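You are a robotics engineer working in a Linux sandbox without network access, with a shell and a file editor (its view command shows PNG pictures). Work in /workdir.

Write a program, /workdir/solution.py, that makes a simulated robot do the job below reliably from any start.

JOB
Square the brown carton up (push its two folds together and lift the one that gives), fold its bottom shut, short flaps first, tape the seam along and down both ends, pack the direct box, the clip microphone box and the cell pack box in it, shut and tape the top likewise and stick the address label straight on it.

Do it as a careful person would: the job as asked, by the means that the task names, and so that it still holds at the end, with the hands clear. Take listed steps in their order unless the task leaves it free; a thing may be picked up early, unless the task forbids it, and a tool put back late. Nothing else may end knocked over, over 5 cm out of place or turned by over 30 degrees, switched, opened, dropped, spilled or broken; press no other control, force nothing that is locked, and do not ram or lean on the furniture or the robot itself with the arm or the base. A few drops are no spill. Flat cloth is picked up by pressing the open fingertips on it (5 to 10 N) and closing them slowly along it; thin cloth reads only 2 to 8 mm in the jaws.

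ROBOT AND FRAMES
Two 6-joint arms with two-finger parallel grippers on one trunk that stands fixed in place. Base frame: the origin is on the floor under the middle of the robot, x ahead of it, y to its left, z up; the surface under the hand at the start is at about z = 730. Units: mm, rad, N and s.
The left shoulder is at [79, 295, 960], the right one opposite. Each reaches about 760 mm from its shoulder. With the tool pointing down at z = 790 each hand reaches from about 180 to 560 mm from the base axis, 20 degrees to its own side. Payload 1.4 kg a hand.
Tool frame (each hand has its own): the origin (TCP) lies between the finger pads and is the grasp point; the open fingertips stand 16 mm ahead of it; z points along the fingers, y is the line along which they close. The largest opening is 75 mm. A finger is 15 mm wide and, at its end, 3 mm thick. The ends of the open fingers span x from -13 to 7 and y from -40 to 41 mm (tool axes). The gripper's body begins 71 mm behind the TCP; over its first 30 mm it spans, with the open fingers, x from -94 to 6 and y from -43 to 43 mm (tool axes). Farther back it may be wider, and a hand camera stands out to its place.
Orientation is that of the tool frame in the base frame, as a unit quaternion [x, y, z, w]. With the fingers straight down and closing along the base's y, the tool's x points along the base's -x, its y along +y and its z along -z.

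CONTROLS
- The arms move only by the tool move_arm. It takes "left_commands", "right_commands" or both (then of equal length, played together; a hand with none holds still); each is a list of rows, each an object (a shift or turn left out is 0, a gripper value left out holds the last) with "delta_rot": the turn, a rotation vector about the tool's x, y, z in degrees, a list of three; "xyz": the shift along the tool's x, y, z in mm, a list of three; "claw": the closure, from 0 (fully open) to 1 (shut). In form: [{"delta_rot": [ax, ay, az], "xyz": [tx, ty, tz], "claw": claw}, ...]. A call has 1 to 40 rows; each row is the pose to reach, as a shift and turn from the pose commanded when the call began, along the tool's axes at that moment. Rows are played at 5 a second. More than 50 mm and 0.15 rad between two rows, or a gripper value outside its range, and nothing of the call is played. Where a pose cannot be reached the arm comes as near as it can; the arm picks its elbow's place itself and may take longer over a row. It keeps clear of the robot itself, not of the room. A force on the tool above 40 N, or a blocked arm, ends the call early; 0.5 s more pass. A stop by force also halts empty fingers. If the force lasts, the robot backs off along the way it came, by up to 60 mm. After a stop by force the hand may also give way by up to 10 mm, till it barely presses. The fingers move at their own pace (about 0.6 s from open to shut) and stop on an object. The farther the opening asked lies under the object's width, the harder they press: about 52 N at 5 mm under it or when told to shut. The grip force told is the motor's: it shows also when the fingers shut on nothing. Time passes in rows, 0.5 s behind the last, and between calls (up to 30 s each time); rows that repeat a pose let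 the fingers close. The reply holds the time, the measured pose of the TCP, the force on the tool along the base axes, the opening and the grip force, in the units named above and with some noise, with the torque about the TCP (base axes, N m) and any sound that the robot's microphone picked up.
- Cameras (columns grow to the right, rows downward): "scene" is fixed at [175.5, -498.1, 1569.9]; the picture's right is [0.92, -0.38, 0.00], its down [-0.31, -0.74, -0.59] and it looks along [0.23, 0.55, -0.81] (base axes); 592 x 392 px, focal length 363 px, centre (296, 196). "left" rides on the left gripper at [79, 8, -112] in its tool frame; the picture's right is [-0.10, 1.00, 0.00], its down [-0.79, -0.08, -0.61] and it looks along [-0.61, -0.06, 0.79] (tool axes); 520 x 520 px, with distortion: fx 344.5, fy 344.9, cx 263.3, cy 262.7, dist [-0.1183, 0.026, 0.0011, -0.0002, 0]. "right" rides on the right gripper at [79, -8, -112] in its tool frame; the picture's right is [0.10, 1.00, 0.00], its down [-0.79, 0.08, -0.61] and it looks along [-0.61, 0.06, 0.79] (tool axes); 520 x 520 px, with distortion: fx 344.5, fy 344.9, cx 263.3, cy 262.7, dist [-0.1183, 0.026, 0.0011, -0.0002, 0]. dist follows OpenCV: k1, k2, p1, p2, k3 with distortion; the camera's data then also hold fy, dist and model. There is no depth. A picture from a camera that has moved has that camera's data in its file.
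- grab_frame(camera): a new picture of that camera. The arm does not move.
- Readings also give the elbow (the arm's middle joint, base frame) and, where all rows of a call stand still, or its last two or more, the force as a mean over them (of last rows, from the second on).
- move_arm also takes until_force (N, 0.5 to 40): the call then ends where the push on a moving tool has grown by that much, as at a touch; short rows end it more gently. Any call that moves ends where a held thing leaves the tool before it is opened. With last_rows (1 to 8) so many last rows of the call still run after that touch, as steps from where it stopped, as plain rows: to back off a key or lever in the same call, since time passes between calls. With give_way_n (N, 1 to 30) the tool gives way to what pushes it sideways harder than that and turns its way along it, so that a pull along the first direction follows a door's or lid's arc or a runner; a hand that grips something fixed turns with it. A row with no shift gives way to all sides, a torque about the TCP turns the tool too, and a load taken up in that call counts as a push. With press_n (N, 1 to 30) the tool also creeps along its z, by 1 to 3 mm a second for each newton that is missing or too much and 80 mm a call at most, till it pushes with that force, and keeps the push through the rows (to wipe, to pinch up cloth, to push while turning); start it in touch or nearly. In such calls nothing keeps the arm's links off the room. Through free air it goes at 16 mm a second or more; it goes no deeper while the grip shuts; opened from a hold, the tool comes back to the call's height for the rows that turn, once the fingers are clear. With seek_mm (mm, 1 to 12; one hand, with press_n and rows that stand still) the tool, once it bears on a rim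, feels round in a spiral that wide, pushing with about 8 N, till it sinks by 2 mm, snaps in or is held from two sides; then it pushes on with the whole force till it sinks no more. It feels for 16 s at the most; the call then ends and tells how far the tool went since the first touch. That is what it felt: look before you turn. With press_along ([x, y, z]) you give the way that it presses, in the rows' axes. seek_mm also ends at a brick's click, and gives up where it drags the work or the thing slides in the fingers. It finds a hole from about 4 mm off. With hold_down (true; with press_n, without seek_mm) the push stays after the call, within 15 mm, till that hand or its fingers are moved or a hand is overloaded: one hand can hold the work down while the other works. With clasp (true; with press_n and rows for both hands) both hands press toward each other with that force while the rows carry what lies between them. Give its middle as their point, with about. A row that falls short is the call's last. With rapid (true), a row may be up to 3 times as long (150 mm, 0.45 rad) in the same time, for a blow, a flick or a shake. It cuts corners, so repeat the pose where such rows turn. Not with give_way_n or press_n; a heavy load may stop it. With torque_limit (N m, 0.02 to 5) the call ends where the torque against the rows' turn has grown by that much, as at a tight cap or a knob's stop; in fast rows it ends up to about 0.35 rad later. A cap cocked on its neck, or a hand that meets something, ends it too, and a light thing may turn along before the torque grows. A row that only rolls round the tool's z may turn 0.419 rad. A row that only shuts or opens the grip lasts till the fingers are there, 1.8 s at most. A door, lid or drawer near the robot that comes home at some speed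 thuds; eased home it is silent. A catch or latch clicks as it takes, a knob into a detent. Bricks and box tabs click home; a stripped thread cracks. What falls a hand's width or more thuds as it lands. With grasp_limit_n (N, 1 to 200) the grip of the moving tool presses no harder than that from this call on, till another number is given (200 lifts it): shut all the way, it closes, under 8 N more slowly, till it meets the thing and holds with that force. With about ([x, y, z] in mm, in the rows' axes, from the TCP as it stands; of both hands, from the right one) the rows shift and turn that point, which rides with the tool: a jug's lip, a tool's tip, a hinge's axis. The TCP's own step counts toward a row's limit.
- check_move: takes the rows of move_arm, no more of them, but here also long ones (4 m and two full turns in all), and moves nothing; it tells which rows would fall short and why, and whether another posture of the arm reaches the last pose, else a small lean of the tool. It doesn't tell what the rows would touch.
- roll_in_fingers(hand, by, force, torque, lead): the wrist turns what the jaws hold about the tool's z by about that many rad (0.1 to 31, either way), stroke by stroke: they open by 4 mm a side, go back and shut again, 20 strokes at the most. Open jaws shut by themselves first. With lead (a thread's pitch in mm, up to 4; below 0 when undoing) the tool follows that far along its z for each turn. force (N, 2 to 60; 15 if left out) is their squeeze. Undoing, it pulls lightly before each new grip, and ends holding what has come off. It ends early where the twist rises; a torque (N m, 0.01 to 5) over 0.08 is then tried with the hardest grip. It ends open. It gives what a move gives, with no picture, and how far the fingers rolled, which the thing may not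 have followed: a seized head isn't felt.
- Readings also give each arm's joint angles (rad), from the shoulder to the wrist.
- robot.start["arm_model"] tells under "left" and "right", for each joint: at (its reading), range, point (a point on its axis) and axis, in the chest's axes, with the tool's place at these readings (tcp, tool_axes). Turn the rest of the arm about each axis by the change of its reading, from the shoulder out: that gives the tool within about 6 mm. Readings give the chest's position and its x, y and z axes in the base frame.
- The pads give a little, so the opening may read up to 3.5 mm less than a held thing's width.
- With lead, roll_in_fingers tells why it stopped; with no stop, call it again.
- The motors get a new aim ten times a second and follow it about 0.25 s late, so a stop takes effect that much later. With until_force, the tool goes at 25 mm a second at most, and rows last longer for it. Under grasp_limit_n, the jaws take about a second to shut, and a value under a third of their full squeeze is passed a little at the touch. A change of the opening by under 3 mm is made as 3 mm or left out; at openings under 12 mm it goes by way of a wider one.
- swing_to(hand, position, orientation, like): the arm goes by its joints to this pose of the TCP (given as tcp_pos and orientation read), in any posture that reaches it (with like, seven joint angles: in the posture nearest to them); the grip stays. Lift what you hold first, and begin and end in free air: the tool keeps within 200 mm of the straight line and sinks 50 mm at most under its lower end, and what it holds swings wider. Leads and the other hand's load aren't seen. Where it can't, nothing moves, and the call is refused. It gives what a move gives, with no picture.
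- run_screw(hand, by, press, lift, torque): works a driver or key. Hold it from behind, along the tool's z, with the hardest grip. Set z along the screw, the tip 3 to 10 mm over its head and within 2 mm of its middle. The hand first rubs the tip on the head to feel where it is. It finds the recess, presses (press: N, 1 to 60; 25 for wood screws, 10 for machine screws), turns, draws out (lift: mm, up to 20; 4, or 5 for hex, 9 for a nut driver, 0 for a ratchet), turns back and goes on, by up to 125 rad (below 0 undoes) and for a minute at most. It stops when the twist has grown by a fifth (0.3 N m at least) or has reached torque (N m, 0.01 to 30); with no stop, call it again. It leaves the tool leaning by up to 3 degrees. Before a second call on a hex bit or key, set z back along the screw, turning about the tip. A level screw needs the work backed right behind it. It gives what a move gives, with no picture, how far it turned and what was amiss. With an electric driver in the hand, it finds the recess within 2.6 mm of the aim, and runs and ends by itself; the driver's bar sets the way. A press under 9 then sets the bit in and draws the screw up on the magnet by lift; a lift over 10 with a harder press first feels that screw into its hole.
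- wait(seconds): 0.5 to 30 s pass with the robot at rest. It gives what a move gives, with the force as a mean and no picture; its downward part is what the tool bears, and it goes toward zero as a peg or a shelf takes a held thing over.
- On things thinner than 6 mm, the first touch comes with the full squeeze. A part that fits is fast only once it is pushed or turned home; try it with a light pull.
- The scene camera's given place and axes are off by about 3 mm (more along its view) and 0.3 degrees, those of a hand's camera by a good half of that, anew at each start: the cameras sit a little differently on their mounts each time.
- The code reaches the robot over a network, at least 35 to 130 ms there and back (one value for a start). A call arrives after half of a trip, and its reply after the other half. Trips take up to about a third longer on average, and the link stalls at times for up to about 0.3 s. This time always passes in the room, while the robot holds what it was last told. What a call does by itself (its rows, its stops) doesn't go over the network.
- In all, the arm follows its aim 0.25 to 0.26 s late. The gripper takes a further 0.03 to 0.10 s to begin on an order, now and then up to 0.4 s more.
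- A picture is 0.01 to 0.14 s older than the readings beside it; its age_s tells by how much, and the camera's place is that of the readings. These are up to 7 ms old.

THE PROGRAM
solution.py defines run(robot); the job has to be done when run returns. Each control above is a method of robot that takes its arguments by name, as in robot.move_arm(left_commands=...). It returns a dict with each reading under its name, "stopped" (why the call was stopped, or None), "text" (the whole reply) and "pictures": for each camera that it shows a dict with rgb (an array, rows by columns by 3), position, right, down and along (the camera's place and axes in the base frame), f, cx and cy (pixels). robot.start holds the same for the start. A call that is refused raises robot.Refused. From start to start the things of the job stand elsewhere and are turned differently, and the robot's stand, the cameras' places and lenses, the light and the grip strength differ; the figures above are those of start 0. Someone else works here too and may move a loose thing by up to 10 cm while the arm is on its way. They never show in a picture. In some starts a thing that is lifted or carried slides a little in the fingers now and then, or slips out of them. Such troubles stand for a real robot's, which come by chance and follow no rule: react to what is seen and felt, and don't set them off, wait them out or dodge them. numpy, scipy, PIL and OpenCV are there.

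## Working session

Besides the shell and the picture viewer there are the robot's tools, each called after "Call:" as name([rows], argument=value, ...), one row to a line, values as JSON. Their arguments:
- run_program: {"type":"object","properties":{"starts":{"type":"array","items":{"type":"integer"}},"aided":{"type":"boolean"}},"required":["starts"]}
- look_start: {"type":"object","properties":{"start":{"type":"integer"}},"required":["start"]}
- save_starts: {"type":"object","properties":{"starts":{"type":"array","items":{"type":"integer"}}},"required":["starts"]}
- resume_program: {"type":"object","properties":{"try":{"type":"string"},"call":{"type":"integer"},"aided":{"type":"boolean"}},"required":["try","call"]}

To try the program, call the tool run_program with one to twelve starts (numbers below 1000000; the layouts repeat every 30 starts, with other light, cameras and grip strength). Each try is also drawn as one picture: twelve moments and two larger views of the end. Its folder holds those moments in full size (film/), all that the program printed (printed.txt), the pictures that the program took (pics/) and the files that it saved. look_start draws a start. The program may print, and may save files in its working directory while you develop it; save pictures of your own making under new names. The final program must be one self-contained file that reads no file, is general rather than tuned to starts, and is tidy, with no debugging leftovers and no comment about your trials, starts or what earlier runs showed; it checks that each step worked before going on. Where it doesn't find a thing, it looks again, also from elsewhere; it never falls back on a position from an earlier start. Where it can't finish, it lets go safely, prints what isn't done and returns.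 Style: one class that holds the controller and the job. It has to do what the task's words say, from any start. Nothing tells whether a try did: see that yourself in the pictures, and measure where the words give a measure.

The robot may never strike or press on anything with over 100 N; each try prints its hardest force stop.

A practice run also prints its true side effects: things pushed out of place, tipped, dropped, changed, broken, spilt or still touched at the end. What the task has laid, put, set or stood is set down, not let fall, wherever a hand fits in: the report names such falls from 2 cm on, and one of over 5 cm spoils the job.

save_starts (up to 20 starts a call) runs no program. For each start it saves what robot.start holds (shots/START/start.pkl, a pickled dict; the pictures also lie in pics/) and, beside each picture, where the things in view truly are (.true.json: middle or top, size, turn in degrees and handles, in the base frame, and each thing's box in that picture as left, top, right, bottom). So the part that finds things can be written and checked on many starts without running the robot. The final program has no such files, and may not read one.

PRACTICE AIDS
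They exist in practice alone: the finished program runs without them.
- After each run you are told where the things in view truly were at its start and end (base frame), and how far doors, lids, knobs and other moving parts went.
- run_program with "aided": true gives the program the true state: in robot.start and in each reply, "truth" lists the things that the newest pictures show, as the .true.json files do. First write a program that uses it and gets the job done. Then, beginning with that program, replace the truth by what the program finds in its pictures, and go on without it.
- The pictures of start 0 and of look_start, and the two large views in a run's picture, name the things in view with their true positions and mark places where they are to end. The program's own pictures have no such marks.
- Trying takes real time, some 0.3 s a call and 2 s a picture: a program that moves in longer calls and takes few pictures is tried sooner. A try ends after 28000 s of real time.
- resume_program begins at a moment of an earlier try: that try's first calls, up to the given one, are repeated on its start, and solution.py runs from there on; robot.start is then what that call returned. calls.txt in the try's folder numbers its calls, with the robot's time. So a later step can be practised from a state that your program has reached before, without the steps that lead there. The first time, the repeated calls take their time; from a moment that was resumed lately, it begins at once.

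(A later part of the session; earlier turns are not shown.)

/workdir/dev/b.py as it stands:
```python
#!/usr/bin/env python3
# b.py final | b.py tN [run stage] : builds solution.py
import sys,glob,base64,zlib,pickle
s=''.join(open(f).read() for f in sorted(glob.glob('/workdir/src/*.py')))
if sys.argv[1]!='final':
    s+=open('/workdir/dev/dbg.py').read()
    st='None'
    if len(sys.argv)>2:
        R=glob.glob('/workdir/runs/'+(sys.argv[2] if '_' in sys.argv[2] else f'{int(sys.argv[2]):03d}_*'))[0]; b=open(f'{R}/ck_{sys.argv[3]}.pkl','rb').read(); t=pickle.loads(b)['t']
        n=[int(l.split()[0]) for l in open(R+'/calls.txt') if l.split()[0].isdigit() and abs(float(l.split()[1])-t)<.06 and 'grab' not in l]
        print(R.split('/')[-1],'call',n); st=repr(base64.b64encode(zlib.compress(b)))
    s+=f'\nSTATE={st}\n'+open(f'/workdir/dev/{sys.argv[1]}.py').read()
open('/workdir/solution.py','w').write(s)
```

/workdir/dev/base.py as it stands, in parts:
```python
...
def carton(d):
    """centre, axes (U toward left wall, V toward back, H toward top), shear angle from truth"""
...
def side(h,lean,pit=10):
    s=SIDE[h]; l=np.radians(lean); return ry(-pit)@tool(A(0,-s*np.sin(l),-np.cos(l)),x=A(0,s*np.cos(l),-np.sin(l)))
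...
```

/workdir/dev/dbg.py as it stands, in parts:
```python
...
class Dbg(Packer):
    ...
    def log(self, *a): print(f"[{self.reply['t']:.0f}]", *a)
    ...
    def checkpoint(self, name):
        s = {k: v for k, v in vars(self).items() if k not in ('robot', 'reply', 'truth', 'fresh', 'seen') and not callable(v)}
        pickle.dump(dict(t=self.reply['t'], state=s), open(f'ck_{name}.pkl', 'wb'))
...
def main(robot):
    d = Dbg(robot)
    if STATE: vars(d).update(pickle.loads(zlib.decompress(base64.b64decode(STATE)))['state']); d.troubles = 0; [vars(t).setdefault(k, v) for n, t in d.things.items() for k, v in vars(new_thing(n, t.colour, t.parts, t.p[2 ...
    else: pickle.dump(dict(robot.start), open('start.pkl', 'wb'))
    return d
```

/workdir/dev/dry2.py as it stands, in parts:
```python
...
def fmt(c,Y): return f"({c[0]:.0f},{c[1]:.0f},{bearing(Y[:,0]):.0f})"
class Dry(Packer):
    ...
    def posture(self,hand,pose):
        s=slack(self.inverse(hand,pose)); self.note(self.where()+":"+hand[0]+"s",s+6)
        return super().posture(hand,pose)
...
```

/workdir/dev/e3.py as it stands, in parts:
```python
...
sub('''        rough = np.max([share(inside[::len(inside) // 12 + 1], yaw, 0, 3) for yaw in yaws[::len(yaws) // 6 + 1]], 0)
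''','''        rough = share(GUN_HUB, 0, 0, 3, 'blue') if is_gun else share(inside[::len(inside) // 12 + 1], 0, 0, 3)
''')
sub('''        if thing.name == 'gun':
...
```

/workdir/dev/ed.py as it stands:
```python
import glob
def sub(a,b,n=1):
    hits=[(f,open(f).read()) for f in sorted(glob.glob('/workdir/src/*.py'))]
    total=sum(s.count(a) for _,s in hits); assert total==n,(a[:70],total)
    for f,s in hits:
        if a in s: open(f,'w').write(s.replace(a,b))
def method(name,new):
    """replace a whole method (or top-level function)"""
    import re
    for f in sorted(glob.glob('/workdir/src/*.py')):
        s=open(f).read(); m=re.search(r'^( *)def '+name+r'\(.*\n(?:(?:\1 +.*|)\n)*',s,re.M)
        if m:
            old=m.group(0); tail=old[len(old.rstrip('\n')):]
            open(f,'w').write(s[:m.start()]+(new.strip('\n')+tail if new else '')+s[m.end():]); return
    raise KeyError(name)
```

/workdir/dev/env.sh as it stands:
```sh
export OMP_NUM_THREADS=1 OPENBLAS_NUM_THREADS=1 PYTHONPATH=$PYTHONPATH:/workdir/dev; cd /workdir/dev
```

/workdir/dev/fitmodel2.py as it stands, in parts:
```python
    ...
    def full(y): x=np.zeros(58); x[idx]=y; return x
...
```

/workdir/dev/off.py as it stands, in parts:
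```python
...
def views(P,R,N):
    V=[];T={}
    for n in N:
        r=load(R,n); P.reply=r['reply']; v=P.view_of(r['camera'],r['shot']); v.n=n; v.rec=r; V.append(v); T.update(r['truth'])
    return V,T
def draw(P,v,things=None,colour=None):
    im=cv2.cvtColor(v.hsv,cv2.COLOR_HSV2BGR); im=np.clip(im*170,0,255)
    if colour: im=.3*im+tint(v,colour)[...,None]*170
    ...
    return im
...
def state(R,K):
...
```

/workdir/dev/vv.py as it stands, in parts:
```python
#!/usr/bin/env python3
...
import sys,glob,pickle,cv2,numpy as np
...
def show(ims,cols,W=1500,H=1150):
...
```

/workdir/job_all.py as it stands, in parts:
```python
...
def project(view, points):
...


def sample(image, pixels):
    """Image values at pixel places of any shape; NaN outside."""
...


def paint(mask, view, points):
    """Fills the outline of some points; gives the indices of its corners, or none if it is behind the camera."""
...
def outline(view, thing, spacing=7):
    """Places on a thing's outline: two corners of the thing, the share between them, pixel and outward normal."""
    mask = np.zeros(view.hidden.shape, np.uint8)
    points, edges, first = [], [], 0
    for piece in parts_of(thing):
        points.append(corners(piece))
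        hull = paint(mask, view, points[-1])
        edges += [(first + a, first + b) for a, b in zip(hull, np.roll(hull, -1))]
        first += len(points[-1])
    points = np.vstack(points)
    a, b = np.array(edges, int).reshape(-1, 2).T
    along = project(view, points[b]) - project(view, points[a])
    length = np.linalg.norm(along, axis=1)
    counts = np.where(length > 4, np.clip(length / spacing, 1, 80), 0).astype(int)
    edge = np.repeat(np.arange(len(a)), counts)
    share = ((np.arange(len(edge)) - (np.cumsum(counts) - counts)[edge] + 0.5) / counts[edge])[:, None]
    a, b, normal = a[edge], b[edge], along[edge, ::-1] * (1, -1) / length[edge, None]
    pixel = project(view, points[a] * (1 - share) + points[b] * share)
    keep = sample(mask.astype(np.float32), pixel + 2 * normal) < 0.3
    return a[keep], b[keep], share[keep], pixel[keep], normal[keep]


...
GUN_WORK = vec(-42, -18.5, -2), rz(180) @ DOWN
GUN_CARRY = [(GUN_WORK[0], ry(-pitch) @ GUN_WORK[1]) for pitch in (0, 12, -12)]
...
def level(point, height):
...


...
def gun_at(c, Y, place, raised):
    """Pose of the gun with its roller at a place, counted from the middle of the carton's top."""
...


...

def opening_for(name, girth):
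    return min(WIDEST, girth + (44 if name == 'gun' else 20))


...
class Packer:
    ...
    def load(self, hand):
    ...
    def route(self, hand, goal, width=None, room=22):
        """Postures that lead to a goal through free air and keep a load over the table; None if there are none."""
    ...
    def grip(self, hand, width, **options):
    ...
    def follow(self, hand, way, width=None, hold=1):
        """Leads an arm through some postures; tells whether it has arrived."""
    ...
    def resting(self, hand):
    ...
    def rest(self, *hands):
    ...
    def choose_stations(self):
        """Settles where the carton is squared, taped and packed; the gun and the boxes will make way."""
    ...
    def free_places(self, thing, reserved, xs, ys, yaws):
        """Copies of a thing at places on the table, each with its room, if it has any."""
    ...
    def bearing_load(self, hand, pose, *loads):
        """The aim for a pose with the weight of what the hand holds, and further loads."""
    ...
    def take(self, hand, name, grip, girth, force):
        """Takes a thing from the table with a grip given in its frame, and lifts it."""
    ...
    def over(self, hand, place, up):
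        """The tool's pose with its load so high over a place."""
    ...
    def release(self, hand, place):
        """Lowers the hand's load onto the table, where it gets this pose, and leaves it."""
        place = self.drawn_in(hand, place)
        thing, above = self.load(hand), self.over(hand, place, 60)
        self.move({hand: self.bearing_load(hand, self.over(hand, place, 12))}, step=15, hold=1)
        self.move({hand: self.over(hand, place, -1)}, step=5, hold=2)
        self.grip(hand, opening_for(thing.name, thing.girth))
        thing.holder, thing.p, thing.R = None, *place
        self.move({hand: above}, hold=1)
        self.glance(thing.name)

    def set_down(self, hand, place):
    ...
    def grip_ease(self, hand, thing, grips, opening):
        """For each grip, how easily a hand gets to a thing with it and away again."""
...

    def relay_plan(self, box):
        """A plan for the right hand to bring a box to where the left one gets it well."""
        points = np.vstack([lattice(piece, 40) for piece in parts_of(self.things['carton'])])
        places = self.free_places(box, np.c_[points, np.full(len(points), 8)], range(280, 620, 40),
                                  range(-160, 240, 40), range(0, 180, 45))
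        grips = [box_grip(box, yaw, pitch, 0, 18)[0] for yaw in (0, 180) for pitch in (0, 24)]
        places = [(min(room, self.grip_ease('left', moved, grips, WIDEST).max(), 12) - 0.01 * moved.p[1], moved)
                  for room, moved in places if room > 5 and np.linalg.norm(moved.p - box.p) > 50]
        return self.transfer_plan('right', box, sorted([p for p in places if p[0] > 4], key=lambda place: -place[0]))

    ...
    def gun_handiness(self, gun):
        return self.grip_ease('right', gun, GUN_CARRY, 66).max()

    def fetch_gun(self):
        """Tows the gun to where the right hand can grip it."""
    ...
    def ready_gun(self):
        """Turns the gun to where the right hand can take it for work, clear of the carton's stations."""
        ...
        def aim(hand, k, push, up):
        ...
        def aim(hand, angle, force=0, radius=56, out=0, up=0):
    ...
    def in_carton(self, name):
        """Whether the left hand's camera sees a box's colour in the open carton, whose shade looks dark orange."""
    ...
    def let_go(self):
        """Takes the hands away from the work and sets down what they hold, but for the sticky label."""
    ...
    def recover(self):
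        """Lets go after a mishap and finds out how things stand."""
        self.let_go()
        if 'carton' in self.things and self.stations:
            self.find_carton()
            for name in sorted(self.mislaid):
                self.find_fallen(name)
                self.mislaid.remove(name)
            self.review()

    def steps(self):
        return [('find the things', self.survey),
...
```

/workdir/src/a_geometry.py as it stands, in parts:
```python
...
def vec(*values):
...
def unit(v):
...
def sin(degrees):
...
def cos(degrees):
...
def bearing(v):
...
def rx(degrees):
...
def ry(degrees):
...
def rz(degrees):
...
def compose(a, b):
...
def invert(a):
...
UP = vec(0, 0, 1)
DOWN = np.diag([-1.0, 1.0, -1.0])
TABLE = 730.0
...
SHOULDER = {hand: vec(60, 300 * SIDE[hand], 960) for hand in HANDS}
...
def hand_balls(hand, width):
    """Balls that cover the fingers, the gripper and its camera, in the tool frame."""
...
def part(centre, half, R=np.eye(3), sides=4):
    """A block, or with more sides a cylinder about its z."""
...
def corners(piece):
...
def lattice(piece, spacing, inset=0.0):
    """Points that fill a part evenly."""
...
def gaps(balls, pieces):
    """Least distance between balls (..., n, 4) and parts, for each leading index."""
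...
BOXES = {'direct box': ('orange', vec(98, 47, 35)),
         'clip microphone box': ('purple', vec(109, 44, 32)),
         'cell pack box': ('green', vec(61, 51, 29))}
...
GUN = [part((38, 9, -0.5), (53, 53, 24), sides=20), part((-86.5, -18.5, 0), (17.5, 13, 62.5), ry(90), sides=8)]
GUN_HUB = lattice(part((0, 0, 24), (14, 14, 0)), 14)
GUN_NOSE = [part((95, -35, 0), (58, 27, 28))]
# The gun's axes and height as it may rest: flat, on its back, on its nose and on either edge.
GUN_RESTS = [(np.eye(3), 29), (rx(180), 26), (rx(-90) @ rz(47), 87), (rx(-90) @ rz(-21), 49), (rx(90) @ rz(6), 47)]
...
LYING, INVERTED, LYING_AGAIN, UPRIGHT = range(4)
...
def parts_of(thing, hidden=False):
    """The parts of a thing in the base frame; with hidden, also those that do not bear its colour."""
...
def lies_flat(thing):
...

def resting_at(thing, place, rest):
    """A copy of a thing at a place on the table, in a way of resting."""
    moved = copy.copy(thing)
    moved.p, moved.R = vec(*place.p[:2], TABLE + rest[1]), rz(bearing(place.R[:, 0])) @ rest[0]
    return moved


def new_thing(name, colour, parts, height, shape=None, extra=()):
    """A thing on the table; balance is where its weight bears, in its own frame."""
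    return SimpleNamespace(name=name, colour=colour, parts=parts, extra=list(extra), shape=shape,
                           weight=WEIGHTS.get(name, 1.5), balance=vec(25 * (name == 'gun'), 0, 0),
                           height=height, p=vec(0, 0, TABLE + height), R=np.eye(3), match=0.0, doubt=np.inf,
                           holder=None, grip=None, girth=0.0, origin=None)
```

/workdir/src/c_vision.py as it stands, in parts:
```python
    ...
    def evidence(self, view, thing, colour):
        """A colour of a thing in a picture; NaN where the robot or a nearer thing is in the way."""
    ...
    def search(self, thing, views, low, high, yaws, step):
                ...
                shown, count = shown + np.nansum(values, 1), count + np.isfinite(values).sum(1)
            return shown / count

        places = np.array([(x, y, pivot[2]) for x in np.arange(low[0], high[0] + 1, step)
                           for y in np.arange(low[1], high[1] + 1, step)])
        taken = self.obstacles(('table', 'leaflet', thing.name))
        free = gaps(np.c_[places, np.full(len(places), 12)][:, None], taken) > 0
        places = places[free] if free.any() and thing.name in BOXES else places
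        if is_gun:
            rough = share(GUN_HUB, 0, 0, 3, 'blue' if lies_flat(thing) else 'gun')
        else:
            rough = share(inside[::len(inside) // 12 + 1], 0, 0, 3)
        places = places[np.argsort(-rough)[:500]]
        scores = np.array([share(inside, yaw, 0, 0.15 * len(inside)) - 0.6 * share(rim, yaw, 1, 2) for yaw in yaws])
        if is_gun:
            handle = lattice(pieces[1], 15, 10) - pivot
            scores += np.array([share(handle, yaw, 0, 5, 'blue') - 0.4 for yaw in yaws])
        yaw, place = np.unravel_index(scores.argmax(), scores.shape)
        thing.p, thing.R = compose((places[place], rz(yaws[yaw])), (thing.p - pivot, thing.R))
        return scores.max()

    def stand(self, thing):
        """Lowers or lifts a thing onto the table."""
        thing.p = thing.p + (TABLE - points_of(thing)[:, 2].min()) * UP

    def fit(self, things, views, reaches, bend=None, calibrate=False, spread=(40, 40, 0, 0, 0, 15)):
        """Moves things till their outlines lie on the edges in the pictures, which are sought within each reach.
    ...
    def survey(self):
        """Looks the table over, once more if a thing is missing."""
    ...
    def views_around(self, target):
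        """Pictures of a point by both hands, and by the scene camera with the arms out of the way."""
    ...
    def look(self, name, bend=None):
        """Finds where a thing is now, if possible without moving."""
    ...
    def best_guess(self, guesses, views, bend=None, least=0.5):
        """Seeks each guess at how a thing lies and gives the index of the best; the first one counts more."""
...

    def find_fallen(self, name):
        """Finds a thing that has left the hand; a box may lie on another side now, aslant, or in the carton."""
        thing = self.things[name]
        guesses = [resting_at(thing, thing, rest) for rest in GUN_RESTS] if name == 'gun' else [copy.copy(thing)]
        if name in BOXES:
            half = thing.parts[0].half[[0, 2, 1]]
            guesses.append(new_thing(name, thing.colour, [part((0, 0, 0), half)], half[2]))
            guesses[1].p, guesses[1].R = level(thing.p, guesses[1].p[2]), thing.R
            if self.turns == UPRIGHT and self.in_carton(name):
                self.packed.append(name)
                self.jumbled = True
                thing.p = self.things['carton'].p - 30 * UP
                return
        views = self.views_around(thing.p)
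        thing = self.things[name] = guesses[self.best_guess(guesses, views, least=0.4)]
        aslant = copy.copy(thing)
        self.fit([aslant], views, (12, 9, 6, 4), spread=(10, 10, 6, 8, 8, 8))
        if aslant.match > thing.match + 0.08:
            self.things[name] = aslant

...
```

View /workdir/view/a.png

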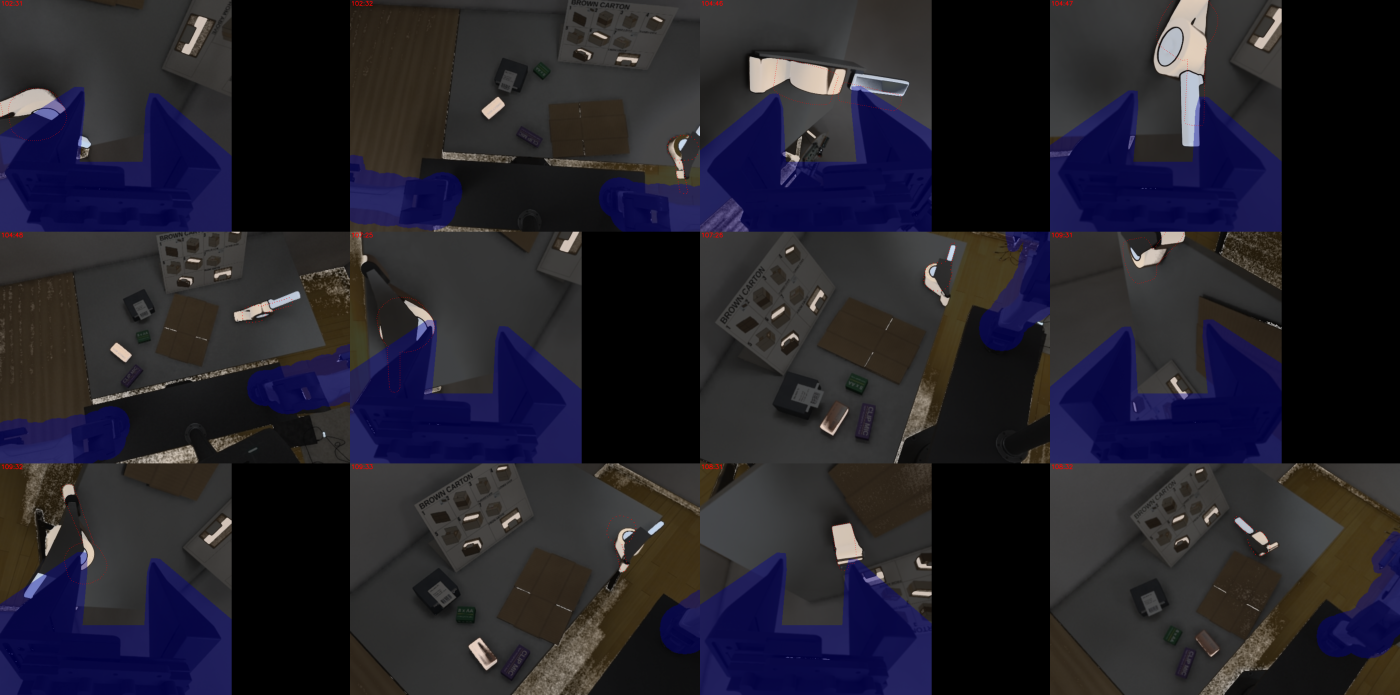

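```bash
cd /workdir; . dev/env.sh; cat > /tmp/e2.py <<'EOF'
from ed import *
sub("""        if is_gun:
            rough = share(GUN_HUB, 0, 0, 3, 'blue' if lies_flat(thing) else 'gun')
        else:
            rough = share(inside[::len(inside) // 12 + 1], 0, 0, 3)
""","""        rough = share(GUN_HUB, 0, 0, 3, 'blue') if is_gun else share(inside[::len(inside) // 12 + 1], 0, 0, 3)
""")
sub("""    def stand(self, thing):""","""    def search_handle(self, gun, views):
        \"\"\"Puts a gun that does not lie flat where the pictures best show its handle and its roll; gives how well.\"\"\"
        shift = vec(*np.mgrid[-300:301:10, -300:301:10].reshape(2, -1), np.zeros(61 ** 2)).T
        images = {colour: [self.evidence(view, gun, colour) for view in views] for colour in ('blue', 'orange')}

        def share(colour, probes, R):
            points = gun.p + shift[:, None] + probes @ R.T
            values = np.hstack([sample(image, project(view, points)) for view, image in zip(views, images[colour])])
            return np.nansum(values, 1) / (np.isfinite(values).sum(1) + 0.5 * len(probes))

        turned = [rz(yaw) @ gun.R for yaw in range(0, 360, 8)]
        scores = np.array([share('blue', GUN_SHAFT, R) + share('orange', GUN_RIM, R)
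                           - 0.5 * share('blue', GUN_SHAFT[:2] - (35, 0, 0), R) for R in turned])
        yaw, place = np.unravel_index(scores.argmax(), scores.shape)
        gun.p, gun.R = gun.p + shift[place], turned[yaw]
        return scores.max()

    def stand(self, thing):""")
sub("""GUN_NOSE = [""","""GUN_SHAFT = lattice(part((-102, -18.5, 0), (40, 0, 0)), 16)
GUN_RIM = GUN[0].centre + rz(np.arange(-45, 136, 30)) @ vec(44, 0, 0)
GUN_NOSE = [""")
EOF
python3 /tmp/e2.py; cat > g2.py <<'EOF'
from off import *
ims=[]
for R,K,N,k in [('099_start102','d0',(31,32),1),('099_start104','d1',(46,47,48),2),('099_start107','d0',(25,26),1),('099_start109','d0',(31,32,33),1),('099_start108','d0',(31,32),3),('099_start105','d2',(73,74,75),3),('099_start105','d1',(53,54,55),0),('099_start104','d0',(31,32,33),0)]:
    R='/workdir/runs/'+R; P=state(R,K); V,T=views(P,R,N); g=P.things['gun']; t=T.get('blue tape gun'); out=[]; t0=time.time()
    for j,r in enumerate(GUN_RESTS):
        x=resting_at(g,g,r); s=P.search_handle(x,V); e0=np.linalg.norm(x.p-t['centre'])
        P.fit([x],V,(18,9,4)); out.append(f"{'*' if j==k else ' '}s{s:.2f} e{e0:.0f} m{x.match:.2f} d{x.doubt:.1f} e{np.linalg.norm(x.p-t['centre']):.0f}")
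        if j==k and k in(1,2):
            for v in V: ims.append((f'{R[-3:]}:{v.n}',draw(P,v,[x])))
    print(R[-3:],' | '.join(out),f'{time.time()-t0:.0f}s')
show(ims,4,1400,1000)
EOF
python3 g2.py
```

```text
102  s0.84 e11 m0.28 d2.7 e7 | *s0.90 e9 m0.41 d2.2 e8 |  s1.07 e86 m0.29 d3.0 e89 |  s0.88 e32 m0.25 d3.0 e28 |  s0.69 e118 m0.16 d3.9 e119 1s
104  s0.88 e97 m0.16 d1.9 e90 |  s0.90 e72 m0.11 d2.0 e73 | *s1.27 e13 m0.58 d1.0 e3 |  s0.97 e40 m0.28 d2.0 e48 |  s1.01 e41 m0.23 d2.9 e42 1s
107  s0.80 e5 m0.32 d3.4 e5 | *s1.12 e6 m0.37 d2.2 e9 |  s0.84 e111 m0.10 d7.1 e120 |  s1.00 e30 m0.18 d4.3 e27 |  s0.82 e20 m0.20 d3.0 e20 1s
109  s0.96 e13 m0.45 d1.8 e5 | *s1.19 e3 m0.49 d1.8 e6 |  s0.92 e99 m0.18 d2.6 e100 |  s1.06 e49 m0.25 d3.0 e32 |  s0.89 e21 m0.15 d3.4 e21 1s
108  s0.72 e51 m0.14 d3.6 e40 |  s0.78 e26 m0.31 d4.3 e29 |  s1.14 e54 m0.41 d3.5 e49 | *s1.05 e12 m0.65 d1.7 e9 |  s1.02 e6 m0.52 d2.2 e4 1s
105  s0.91 e83 m0.25 d3.8 e91 |  s0.90 e173 m0.27 d3.1 e171 |  s0.83 e44 m0.14 d6.7 e41 | *s1.06 e9 m0.57 d1.6 e7 |  s1.21 e20 m0.38 d2.1 e8 2s
105 *s1.48 e8 m0.57 d1.3 e7 |  s1.41 e10 m0.43 d1.8 e10 |  s0.97 e69 m0.18 d2.2 e71 |  s1.31 e29 m0.17 d3.8 e25 |  s1.17 e28 m0.19 d2.6 e31 2s
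104 *s1.43 e15 m0.76 d1.3 e6 |  s1.35 e6 m0.50 d1.6 e9 |  s1.10 e93 m0.22 d2.8 e88 |  s1.16 e38 m0.20 d3.0 e39 |  s0.94 e37 m0.22 d3.0 e47 2s
```

```bash
cd /workdir; . dev/env.sh; cat > /tmp/e3.py <<'EOF'
from ed import *
sub("""# The gun's axes and height""","""GUN_PLATE = [part((40, -20, -27), (112, 38, 2))]
# The gun's axes and height""")
sub('''def resting_at(thing, place, rest):
    """A copy of a thing at a place on the table, in a way of resting."""
    moved = copy.copy(thing)
    moved.p, moved.R = vec(*place.p[:2], TABLE + rest[1]), rz(bearing(place.R[:, 0])) @ rest[0]
    return moved
''','''def resting(gun, R, height):
    """A copy of the gun that rests in another way; unless that is flat, nose and plate cover some of its outline."""
    moved = copy.copy(gun)
    moved.p, moved.R = vec(*gun.p[:2], TABLE + height), rz(bearing(gun.R[:, 0])) @ R
    moved.covers = [] if lies_flat(moved) else GUN_NOSE + GUN_PLATE
    return moved
''')
sub("def resting(gun,","def gun_resting(gun,")
sub("extra=list(extra), shape=shape,","extra=list(extra), covers=[], shape=shape,")
sub("""    points = np.vstack(points)
    a, b = np.array(edges""","""    for piece in thing.covers:
        paint(mask, view, thing.p + corners(piece) @ thing.R.T)
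    points = np.vstack(points)
    a, b = np.array(edges""")
sub('''"""Puts a gun that does not lie flat where the pictures best show its handle and its roll; gives how well."""''','''"""Puts the gun, however it rests, where the pictures best show its handle and its roll."""''')
sub("""        gun.p, gun.R = gun.p + shift[place], turned[yaw]
        return scores.max()
""","""        gun.p, gun.R = gun.p + shift[place], turned[yaw]
""")
method('find_fallen','''    def find_fallen_gun(self):
        """Finds the gun however it rests, and gives the pictures; unless it is plain to see, it looks again."""
        views = []
        for enough in (0.7, 0.45, 0.4):
            views += self.views_around(self.things['gun'].p)
            guesses = [gun_resting(self.things['gun'], *rest) for rest in GUN_RESTS]
            for guess in guesses:
                self.search_handle(guess, views)
                self.fit([guess], views, (18, 12, 9, 4))
            best = max(guesses, key=lambda guess: guess.match * (guess.doubt < 4))
            if best.match > 0.3:
                self.things['gun'] = best
            if best.match > enough:
                return views
        raise RuntimeError('the gun is not to be seen')

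    def find_fallen_box(self, name):
        """Finds a box on either of its sides, and gives the pictures."""
        box = self.things[name]
        half = box.parts[0].half[[0, 2, 1]]
        guesses = [copy.copy(box), new_thing(name, box.colour, [part((0, 0, 0), half)], half[2])]
        guesses[1].p, guesses[1].R = level(box.p, guesses[1].p[2]), box.R
        views = self.views_around(box.p)
        self.things[name] = guesses[self.best_guess(guesses, views, least=0.4)]
        return views

    def find_fallen(self, name):
        """Finds a thing that has left the hand; it may lie on another side now, aslant, or in the carton."""
        if name in BOXES and self.turns == UPRIGHT and self.in_carton(name):
            self.packed.append(name)
            self.jumbled = True
            self.things[name].p = self.things['carton'].p - 30 * UP
            return
        views = self.find_fallen_box(name) if name in BOXES else self.find_fallen_gun()
        aslant = copy.copy(self.things[name])
        self.fit([aslant], views, (12, 9, 6, 4), spread=(10, 10, 6, 8, 8, 8))
        if aslant.match > self.things[name].match + 0.08:
            self.things[name] = aslant
''')
sub("""def opening_for(name, girth):""","""def righting_grips(gun):
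    \"\"\"The grips from above on the handle of a gun that is not flat, the girth there and the roll of those grips.\"\"\"
    roll = 180 if gun.R[2, 2] < -0.7 else -90 * np.sign(gun.R[2, 1])
    grips = [(vec(x, -18.5, 0) + rx(roll) @ (3 * UP), rx(roll) @ ry(-pitch) @ rz(spin) @ DOWN)
             for x in (-48, -72) for pitch in range(-24, 61, 12) for spin in (0, 180)]
    hand = hand_balls('right', 66)
    return ([(p, R) for p, R in grips if gaps(np.c_[p + hand[:, :3] @ R.T, hand[:, 3]], GUN + GUN_NOSE) > 4],
            22 if roll == 180 else 31, roll)


def opening_for(name, girth):""")
sub("""        thing, above = self.load(hand), self.over(hand, place, 60)
""","""        thing, (p, R) = self.load(hand), self.over(hand, place, 0)
        above = p + 60 * (UP if abs(R[2, 1]) < 0.4 else -R[:, 2]), R
""")
sub("""        return self.grip_ease('right', gun, GUN_CARRY, 66).max()
""","""        return self.grip_ease('right', gun, GUN_CARRY if lies_flat(gun) else righting_grips(gun)[0], 66).max()

    def righting_plan(self):
        \"\"\"The best (worth, grip, girth, place) to get the gun nearer to lying flat, if the hand gets to it.

        From an edge it is lowered till it leans on its side. From its back it is stood on its nose, or else turned
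        so that this can be done next.
        \"\"\"
        gun = self.things['gun']
        grips, girth, roll = righting_grips(gun)
        start = self.grip_ease('right', gun, grips, 66)
        usable = [k for k in np.argsort(-start)[:6] if start[k] > -1]
        aims = [(20, *GUN_RESTS[2]), (0, *GUN_RESTS[1])]
        if roll != 180:
            aims = [(-0.3 * tilt, rx(-tilt * roll / 90), (53 - roll / 10) * sin(tilt) + 26 * cos(tilt))
                    for tilt in (25, 35, 50)]
        places = self.free_places(gun_resting(gun, *GUN_RESTS[0]), self.carton_balls(), range(380, 600, 40),
                                  range(-600, -300, 60), range(0, 360, 30))
        plans = []
        for (room, flat), (worth, *rest) in itertools.product(places if usable else [], aims):
            place = gun_resting(flat, *rest)
            if place.R[2, 2] < -0.7:
                worth += 0.3 * flat.R[:, 0] @ unit(flat.p - SHOULDER['right']) * 30
            end = self.grip_ease('right', place, [grips[k] for k in usable], 66) if room > 10 else []
            plans += [(worth + min(start[k], 12) + min(there, 12) + 0.2 * min(room, 50) + 0.1 * grips[k][0][0],
                       grips[k], girth, (place.p, place.R)) for k, there in zip(usable, end) if there > 0]
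        return max(plans, key=lambda plan: plan[0], default=None)

    def right_gun(self):
        \"\"\"Lays a fallen gun flat again.\"\"\"
        for _ in range(6):
            if lies_flat(self.things['gun']):
                return
            plan = self.righting_plan()
            if plan:
                self.take('right', 'gun', *plan[1:3], 200)
                self.set_down('right', plan[3])
            else:
                self.fetch_gun()
            self.find_fallen('gun')
        raise RuntimeError('the gun does not lie flat')
""")
sub("worth += 0.3 * flat.R[:, 0] @ unit(flat.p - SHOULDER['right']) * 30","worth += 9 * flat.R[:, 0] @ unit(flat.p - SHOULDER['right'])")
sub("""        points = np.vstack([lattice(piece, 40) for piece in parts_of(self.things['carton'])])
        places = self.free_places(box, np.c_[points, np.full(len(points), 8)], range(280, 620, 40),
                                  range(-160, 240, 40), range(0, 180, 45))
""","""        places = self.free_places(box, self.carton_balls(), range(280, 620, 40), range(-160, 240, 40),
                                  range(0, 180, 45))
""")
sub("""    def relay_plan(self, box):""","""    def carton_balls(self):
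        points = np.vstack([lattice(piece, 40) for piece in parts_of(self.things['carton'])])
        return np.c_[points, np.full(len(points), 8)]

    def relay_plan(self, box):""")
sub("""                self.find_fallen(name)
                self.mislaid.remove(name)
""","""                self.find_fallen(name)
                if name == 'gun':
                    self.right_gun()
                self.mislaid.remove(name)
""")
EOF
python3 /tmp/e3.py; grep -n "mislaid" ../src/*.py; cat > g2.py <<'EOF'
from off import *
for R,K,N,k in [('099_start102','d0',(31,32),1),('099_start104','d1',(46,47,48),2),('099_start107','d0',(25,26),1),('099_start109','d0',(31,32,33),1),('099_start108','d0',(31,32),3),('099_start105','d2',(73,74,75),3),('099_start105','d1',(53,54,55),0),('099_start104','d0',(31,32,33),0)]:
    R='/workdir/runs/'+R; P=state(R,K); V,T=views(P,R,N); g=P.things['gun']; t=T.get('blue tape gun'); out=[]; G=[]
    for j,r in enumerate(GUN_RESTS):
        x=gun_resting(g,*r); P.search_handle(x,V); G.append(x)
        P.fit([x],V,(18,12,9,4)); out.append(f"{'*' if j==k else ' '}m{x.match:.2f} d{x.doubt:.1f} e{np.linalg.norm(x.p-t['centre']):.0f}")
    print(R[-3:],' | '.join(out))
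    if k:
        P.things['gun']=G[k]
        for step in range(3):
            t0=time.time(); gun=P.things['gun']; grips=righting_grips(gun)[0]; pl=P.righting_plan()
            if pl is None: print('    none',len(grips),P.gun_handiness(gun)); break
            tool=compose(pl[3],pl[1]); print('   ',len(grips),f'worth {pl[0]:.0f} x',pl[1][0][0],'toolz in gun',pl[1][1][:,2],'place',pl[3][0],f'yaw {bearing(pl[3][1][:,0]):.0f} Zup {pl[3][1][2,2]:.2f} tool z',tool[1][:,2],f'{time.time()-t0:.0f}s')
            gun=copy.copy(gun); gun.p,gun.R=pl[3]; P.things['gun']=gun
            if gun.R[2,2]>0.5: break
EOF
python3 g2.py
```

```text
../src/b_motion.py:26:        self.mislaid = set()
../src/h_pack.py:49:            self.mislaid.add(name)
../src/i_work.py:29:                self.mislaid.add(thing.name)
../src/i_work.py:43:            for name in sorted(self.mislaid):
../src/i_work.py:47:                self.mislaid.remove(name)
102  m0.26 d2.8 e9 | *m0.47 d2.4 e8 |  m0.32 d12.6 e88 |  m0.29 d5.1 e33 |  m0.15 d34.6 e125
    21 worth 42 x -48.0 toolz in gun [-0.2  0.   1. ] place [ 580. -600.  817.] yaw 180 Zup 0.00 tool z [ 0.1 -1.   0.2] 0s
    25 worth 22 x -48.0 toolz in gun [-0.4  0.9 -0. ] place [ 420.  -600.   772.2] yaw 180 Zup 0.91 tool z [ 0.4 -0.8 -0.4] 1s
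104  m0.15 d1.8 e90 |  m0.10 d2.5 e79 | *m0.66 d1.3 e4 |  m0.27 d2.7 e47 |  m0.19 d2.5 e46
    25 worth 22 x -48.0 toolz in gun [ 0.4  0.9 -0. ] place [ 380.  -540.   772.2] yaw -120 Zup 0.91 tool z [ 0.5 -0.8 -0.4] 2s
107  m0.25 d2.5 e11 | *m0.68 d3.5 e3 |  m0.05 d9.0 e112 |  m0.24 d3.8 e25 |  m0.32 d6.0 e21
    21 worth 49 x -48.0 toolz in gun [0. 0. 1.] place [ 500. -600.  817.] yaw -150 Zup 0.00 tool z [ 0.5 -0.9 -0. ] 1s
    25 worth 22 x -48.0 toolz in gun [ 0.  1. -0.] place [ 380.  -600.   772.2] yaw -90 Zup 0.91 tool z [ 0.9 -0.  -0.4] 1s
109  m0.46 d1.8 e5 | *m0.59 d3.3 e7 |  m0.12 d9.9 e96 |  m0.37 d2.5 e32 |  m0.14 d5.4 e28
    21 worth 49 x -48.0 toolz in gun [-0.2  0.   1. ] place [ 580. -600.  817.] yaw 180 Zup 0.00 tool z [ 0.1 -1.   0.2] 0s
    25 worth 22 x -48.0 toolz in gun [-0.4  0.9 -0. ] place [ 540.  -600.   772.2] yaw 180 Zup 0.91 tool z [ 0.4 -0.8 -0.4] 0s
108  m0.16 d3.9 e40 |  m0.26 d4.6 e43 |  m0.55 d4.9 e51 | *m0.71 d1.9 e10 |  m0.42 d5.3 e6
    none 25 -102.40624641952385
105  m0.27 d3.7 e92 |  m0.22 d3.8 e171 |  m0.18 d8.8 e41 | *m0.65 d2.0 e8 |  m0.33 d3.0 e7
    25 worth 10 x -48.0 toolz in gun [-0.4  0.9 -0. ] place [ 500.  -600.   772.2] yaw 180 Zup 0.91 tool z [ 0.4 -0.8 -0.4] 0s
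105 *m0.57 d1.3 e7 |  m0.46 d2.5 e13 |  m0.18 d3.1 e71 |  m0.27 d6.2 e22 |  m0.25 d1.9 e32
104 *m0.76 d1.3 e6 |  m0.61 d2.2 e11 |  m0.27 d2.8 e88 |  m0.23 d4.2 e38 |  m0.19 d4.6 e47
```

```bash
cd /workdir; . dev/env.sh; cat > /tmp/e4.py <<'EOF'
from ed import *
sub("""            plans += [(worth + min(start[k], 12) + min(there, 12) + 0.2 * min(room, 50) + 0.1 * grips[k][0][0],
                       grips[k], girth, (place.p, place.R)) for k, there in zip(usable, end) if there > 0]
""","""            for k, there in zip(usable, end):
                rising = place.R[2] @ grips[k][1][:, 2]
                ease = min(start[k], 12) + min(there, 12) + 0.2 * min(room, 50) + 0.1 * grips[k][0][0] - 8 * rising
                if there > 0 and rising < 0.05:
                    plans.append((worth + ease, grips[k], girth, (place.p, place.R)))
""")
sub("""        usable = [k for k in np.argsort(-start)[:6] if start[k] > -1]
        aims""","""        usable = [k for k in np.argsort(-start)[:10] if start[k] > -1]
        aims""")
EOF
python3 /tmp/e4.py; python3 g2.py | grep -v "|"
cat > t9.py <<'EOF'
def run(robot):
    d = main(robot)
    rng = np.random.default_rng(int(robot.start['pictures']['scene']['rgb'].astype(int).sum()))
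    d.survey(); d.choose_stations(); d.ready_gun()
    def truth():
        t = d.seen.get('blue tape gun') or d.truth.get('blue tape gun') or {}
        return {k: t.get(k) for k in ('centre', 'yaw', 'tilt')}
    plain = d.find_fallen
    def logged(name):
        plain(name); g = d.things[name]
        d.log('FOUND', fmt(g.p), f'yaw {bearing(g.R[:, 0]):.0f} up', fmt(10 * g.R[2]), f'm{g.match:.2f} view {d.npic}', truth())
    d.find_fallen = logged
    for k in range(3):
        try:
            gun = d.take('right', 'gun', GUN_WORK, 22, 200)
            c = vec(430, -290, rng.choice([783, 851]))
            goal = d.posture('right', d.bearing_load('right', compose(gun_at(c, rz(0), vec(2, -190, -20), 75), invert(gun.grip))))
            way = d.route('right', goal); prev = ([d.aim['right']] + way)[-2]; frac = rng.uniform(0.75, 1)
            d.follow('right', way[:-1] + [prev + frac * (way[-1] - prev)], hold=0)
            d.grip('right', 50)
        except RuntimeError as e: d.log('TROUBLE', e)
        d.log('DROP', k); righted = []
        for tried in range(4):
            try:
                d.let_go(); d.checkpoint(f'd{k}_{tried}')
                if 'gun' in d.mislaid:
                    d.find_fallen('gun'); righted.append(not lies_flat(d.things['gun'])); d.right_gun(); d.mislaid.clear()
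                d.ready_gun(); d.look('gun'); d.log('READY', truth()); break
            except (RuntimeError, robot.Refused) as e: d.log('TROUBLE', e)
        else: break
        if any(righted): break
EOF
cd /workdir; python3 dev/b.py t9; cd dev; (nohup python3 dry2.py 'S_*' > /tmp/dry.txt 2>&1 &); sleep 2
```

```text
    21 worth 40 x -48.0 toolz in gun [-0.2  0.   1. ] place [ 420. -600.  756.] yaw 30 Zup -1.00 tool z [-0.2 -0.1 -1. ] 0s
    21 worth 53 x -48.0 toolz in gun [0.6 0.  0.8] place [ 420. -600.  817.] yaw -30 Zup 0.00 tool z [ 0.8  0.5 -0.4] 1s
    25 worth 23 x -48.0 toolz in gun [ 0.9  0.5 -0. ] place [ 420.  -600.   772.2] yaw -30 Zup 0.91 tool z [ 1.  -0.  -0.2] 1s
    25 worth 25 x -48.0 toolz in gun [ 0.  1. -0.] place [ 380.  -600.   772.2] yaw -90 Zup 0.91 tool z [ 0.9 -0.  -0.4] 3s
    21 worth 49 x -48.0 toolz in gun [0. 0. 1.] place [ 500. -600.  817.] yaw -150 Zup 0.00 tool z [ 0.5 -0.9 -0. ] 1s
    25 worth 25 x -48.0 toolz in gun [ 0.  1. -0.] place [ 380.  -600.   772.2] yaw -90 Zup 0.91 tool z [ 0.9 -0.  -0.4] 1s
    21 worth 38 x -48.0 toolz in gun [-0.2  0.   1. ] place [ 500. -600.  756.] yaw 30 Zup -1.00 tool z [-0.2 -0.1 -1. ] 0s
    21 worth 53 x -48.0 toolz in gun [0.6 0.  0.8] place [ 580. -600.  817.] yaw -60 Zup 0.00 tool z [ 0.9  0.1 -0.4] 1s
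    none 25 -83.87653553988454
    none 25 -102.40624641952385
    25 worth 14 x -48.0 toolz in gun [-0.4  0.9 -0. ] place [ 500.  -600.   772.2] yaw 180 Zup 0.91 tool z [ 0.4 -0.8 -0.4] 0s
```

```bash
cd /workdir; . dev/env.sh; cat > /tmp/e5.py <<'EOF'
from ed import *
sub("""            place = gun_resting(flat, *rest)
            if place.R[2, 2] < -0.7:
                worth += 9 * flat.R[:, 0] @ unit(flat.p - SHOULDER['right'])
""","""            place, outward = gun_resting(flat, *rest), level(flat.p - SHOULDER['right'], 0)
            worth -= 0.04 * abs(np.linalg.norm(outward) - 430)
            if place.R[2, 2] < -0.7:
                worth += 9 * flat.R[:, 0] @ unit(outward)
""")
EOF
python3 /tmp/e5.py; python3 g2.py | grep -v "|"; cd /workdir; python3 dev/b.py t9
```

```text
    21 worth 39 x -48.0 toolz in gun [-0.2  0.   1. ] place [ 380. -600.  756.] yaw 30 Zup -1.00 tool z [-0.2 -0.1 -1. ] 1s
    21 worth 52 x -48.0 toolz in gun [0.6 0.  0.8] place [ 380. -600.  817.] yaw -60 Zup 0.00 tool z [ 0.9  0.1 -0.4] 1s
    25 worth 24 x -48.0 toolz in gun [ 0.7  0.7 -0. ] place [ 420.  -540.   772.2] yaw 0 Zup 0.91 tool z [ 0.7  0.6 -0.3] 1s
    25 worth 25 x -48.0 toolz in gun [ 0.  1. -0.] place [ 420.  -540.   772.2] yaw 180 Zup 0.91 tool z [-0.  -0.9 -0.4] 4s
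    21 worth 45 x -48.0 toolz in gun [0. 0. 1.] place [ 500. -600.  817.] yaw -150 Zup 0.00 tool z [ 0.5 -0.9 -0. ] 1s
    25 worth 25 x -48.0 toolz in gun [ 0.  1. -0.] place [ 420.  -540.   772.2] yaw -60 Zup 0.91 tool z [ 0.8  0.5 -0.4] 2s
    21 worth 35 x -48.0 toolz in gun [-0.2  0.   1. ] place [ 500. -600.  756.] yaw 30 Zup -1.00 tool z [-0.2 -0.1 -1. ] 1s
    21 worth 46 x -48.0 toolz in gun [0.6 0.  0.8] place [ 540. -600.  817.] yaw -60 Zup 0.00 tool z [ 0.9  0.1 -0.4] 1s
    none 25 -51.83392214261286
    none 25 -102.40624641952385
    25 worth 11 x -48.0 toolz in gun [-0.4  0.9 -0. ] place [ 500.  -540.   772.2] yaw 180 Zup 0.91 tool z [ 0.4 -0.8 -0.4] 1s
```

```bash
cd /workdir; . dev/env.sh; cat > /tmp/e6.py <<'EOF'
from ed import *
sub("""            for k, there in zip(usable, end):
                rising""","""            if roll == 180 and max(end, default=0) > 0:
                worth += min(self.gun_handiness(place), 10)
            for k, there in zip(usable, end):
                rising""")
EOF
python3 /tmp/e6.py; python3 g2.py | grep -v "|"; cd /workdir; python3 dev/b.py t9
```

```text
    21 worth 49 x -48.0 toolz in gun [-0.2  0.   1. ] place [ 380. -600.  756.] yaw 30 Zup -1.00 tool z [-0.2 -0.1 -1. ] 1s
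    21 worth 62 x -48.0 toolz in gun [0.6 0.  0.8] place [ 380. -600.  817.] yaw -60 Zup 0.00 tool z [ 0.9  0.1 -0.4] 3s
    25 worth 24 x -48.0 toolz in gun [ 0.7  0.7 -0. ] place [ 420.  -540.   772.2] yaw 0 Zup 0.91 tool z [ 0.7  0.6 -0.3] 1s
    25 worth 25 x -48.0 toolz in gun [ 0.  1. -0.] place [ 420.  -540.   772.2] yaw 180 Zup 0.91 tool z [-0.  -0.9 -0.4] 4s
    21 worth 55 x -48.0 toolz in gun [0. 0. 1.] place [ 500. -600.  817.] yaw -150 Zup 0.00 tool z [ 0.5 -0.9 -0. ] 3s
    25 worth 25 x -48.0 toolz in gun [ 0.  1. -0.] place [ 420.  -540.   772.2] yaw -60 Zup 0.91 tool z [ 0.8  0.5 -0.4] 3s
    21 worth 45 x -48.0 toolz in gun [-0.2  0.   1. ] place [ 500. -600.  756.] yaw 30 Zup -1.00 tool z [-0.2 -0.1 -1. ] 1s
    21 worth 56 x -48.0 toolz in gun [0.4 0.  0.9] place [ 540. -540.  817.] yaw -150 Zup 0.00 tool z [ 0.2 -0.9 -0.3] 2s
    25 worth 20 x -48.0 toolz in gun [ 0.  1. -0.] place [ 540.  -600.   772.2] yaw -120 Zup 0.91 tool z [ 0.8 -0.5 -0.4] 1s
    none 25 -102.40624641952385
    25 worth 11 x -48.0 toolz in gun [-0.4  0.9 -0. ] place [ 500.  -540.   772.2] yaw 180 Zup 0.91 tool z [ 0.4 -0.8 -0.4] 0s
```

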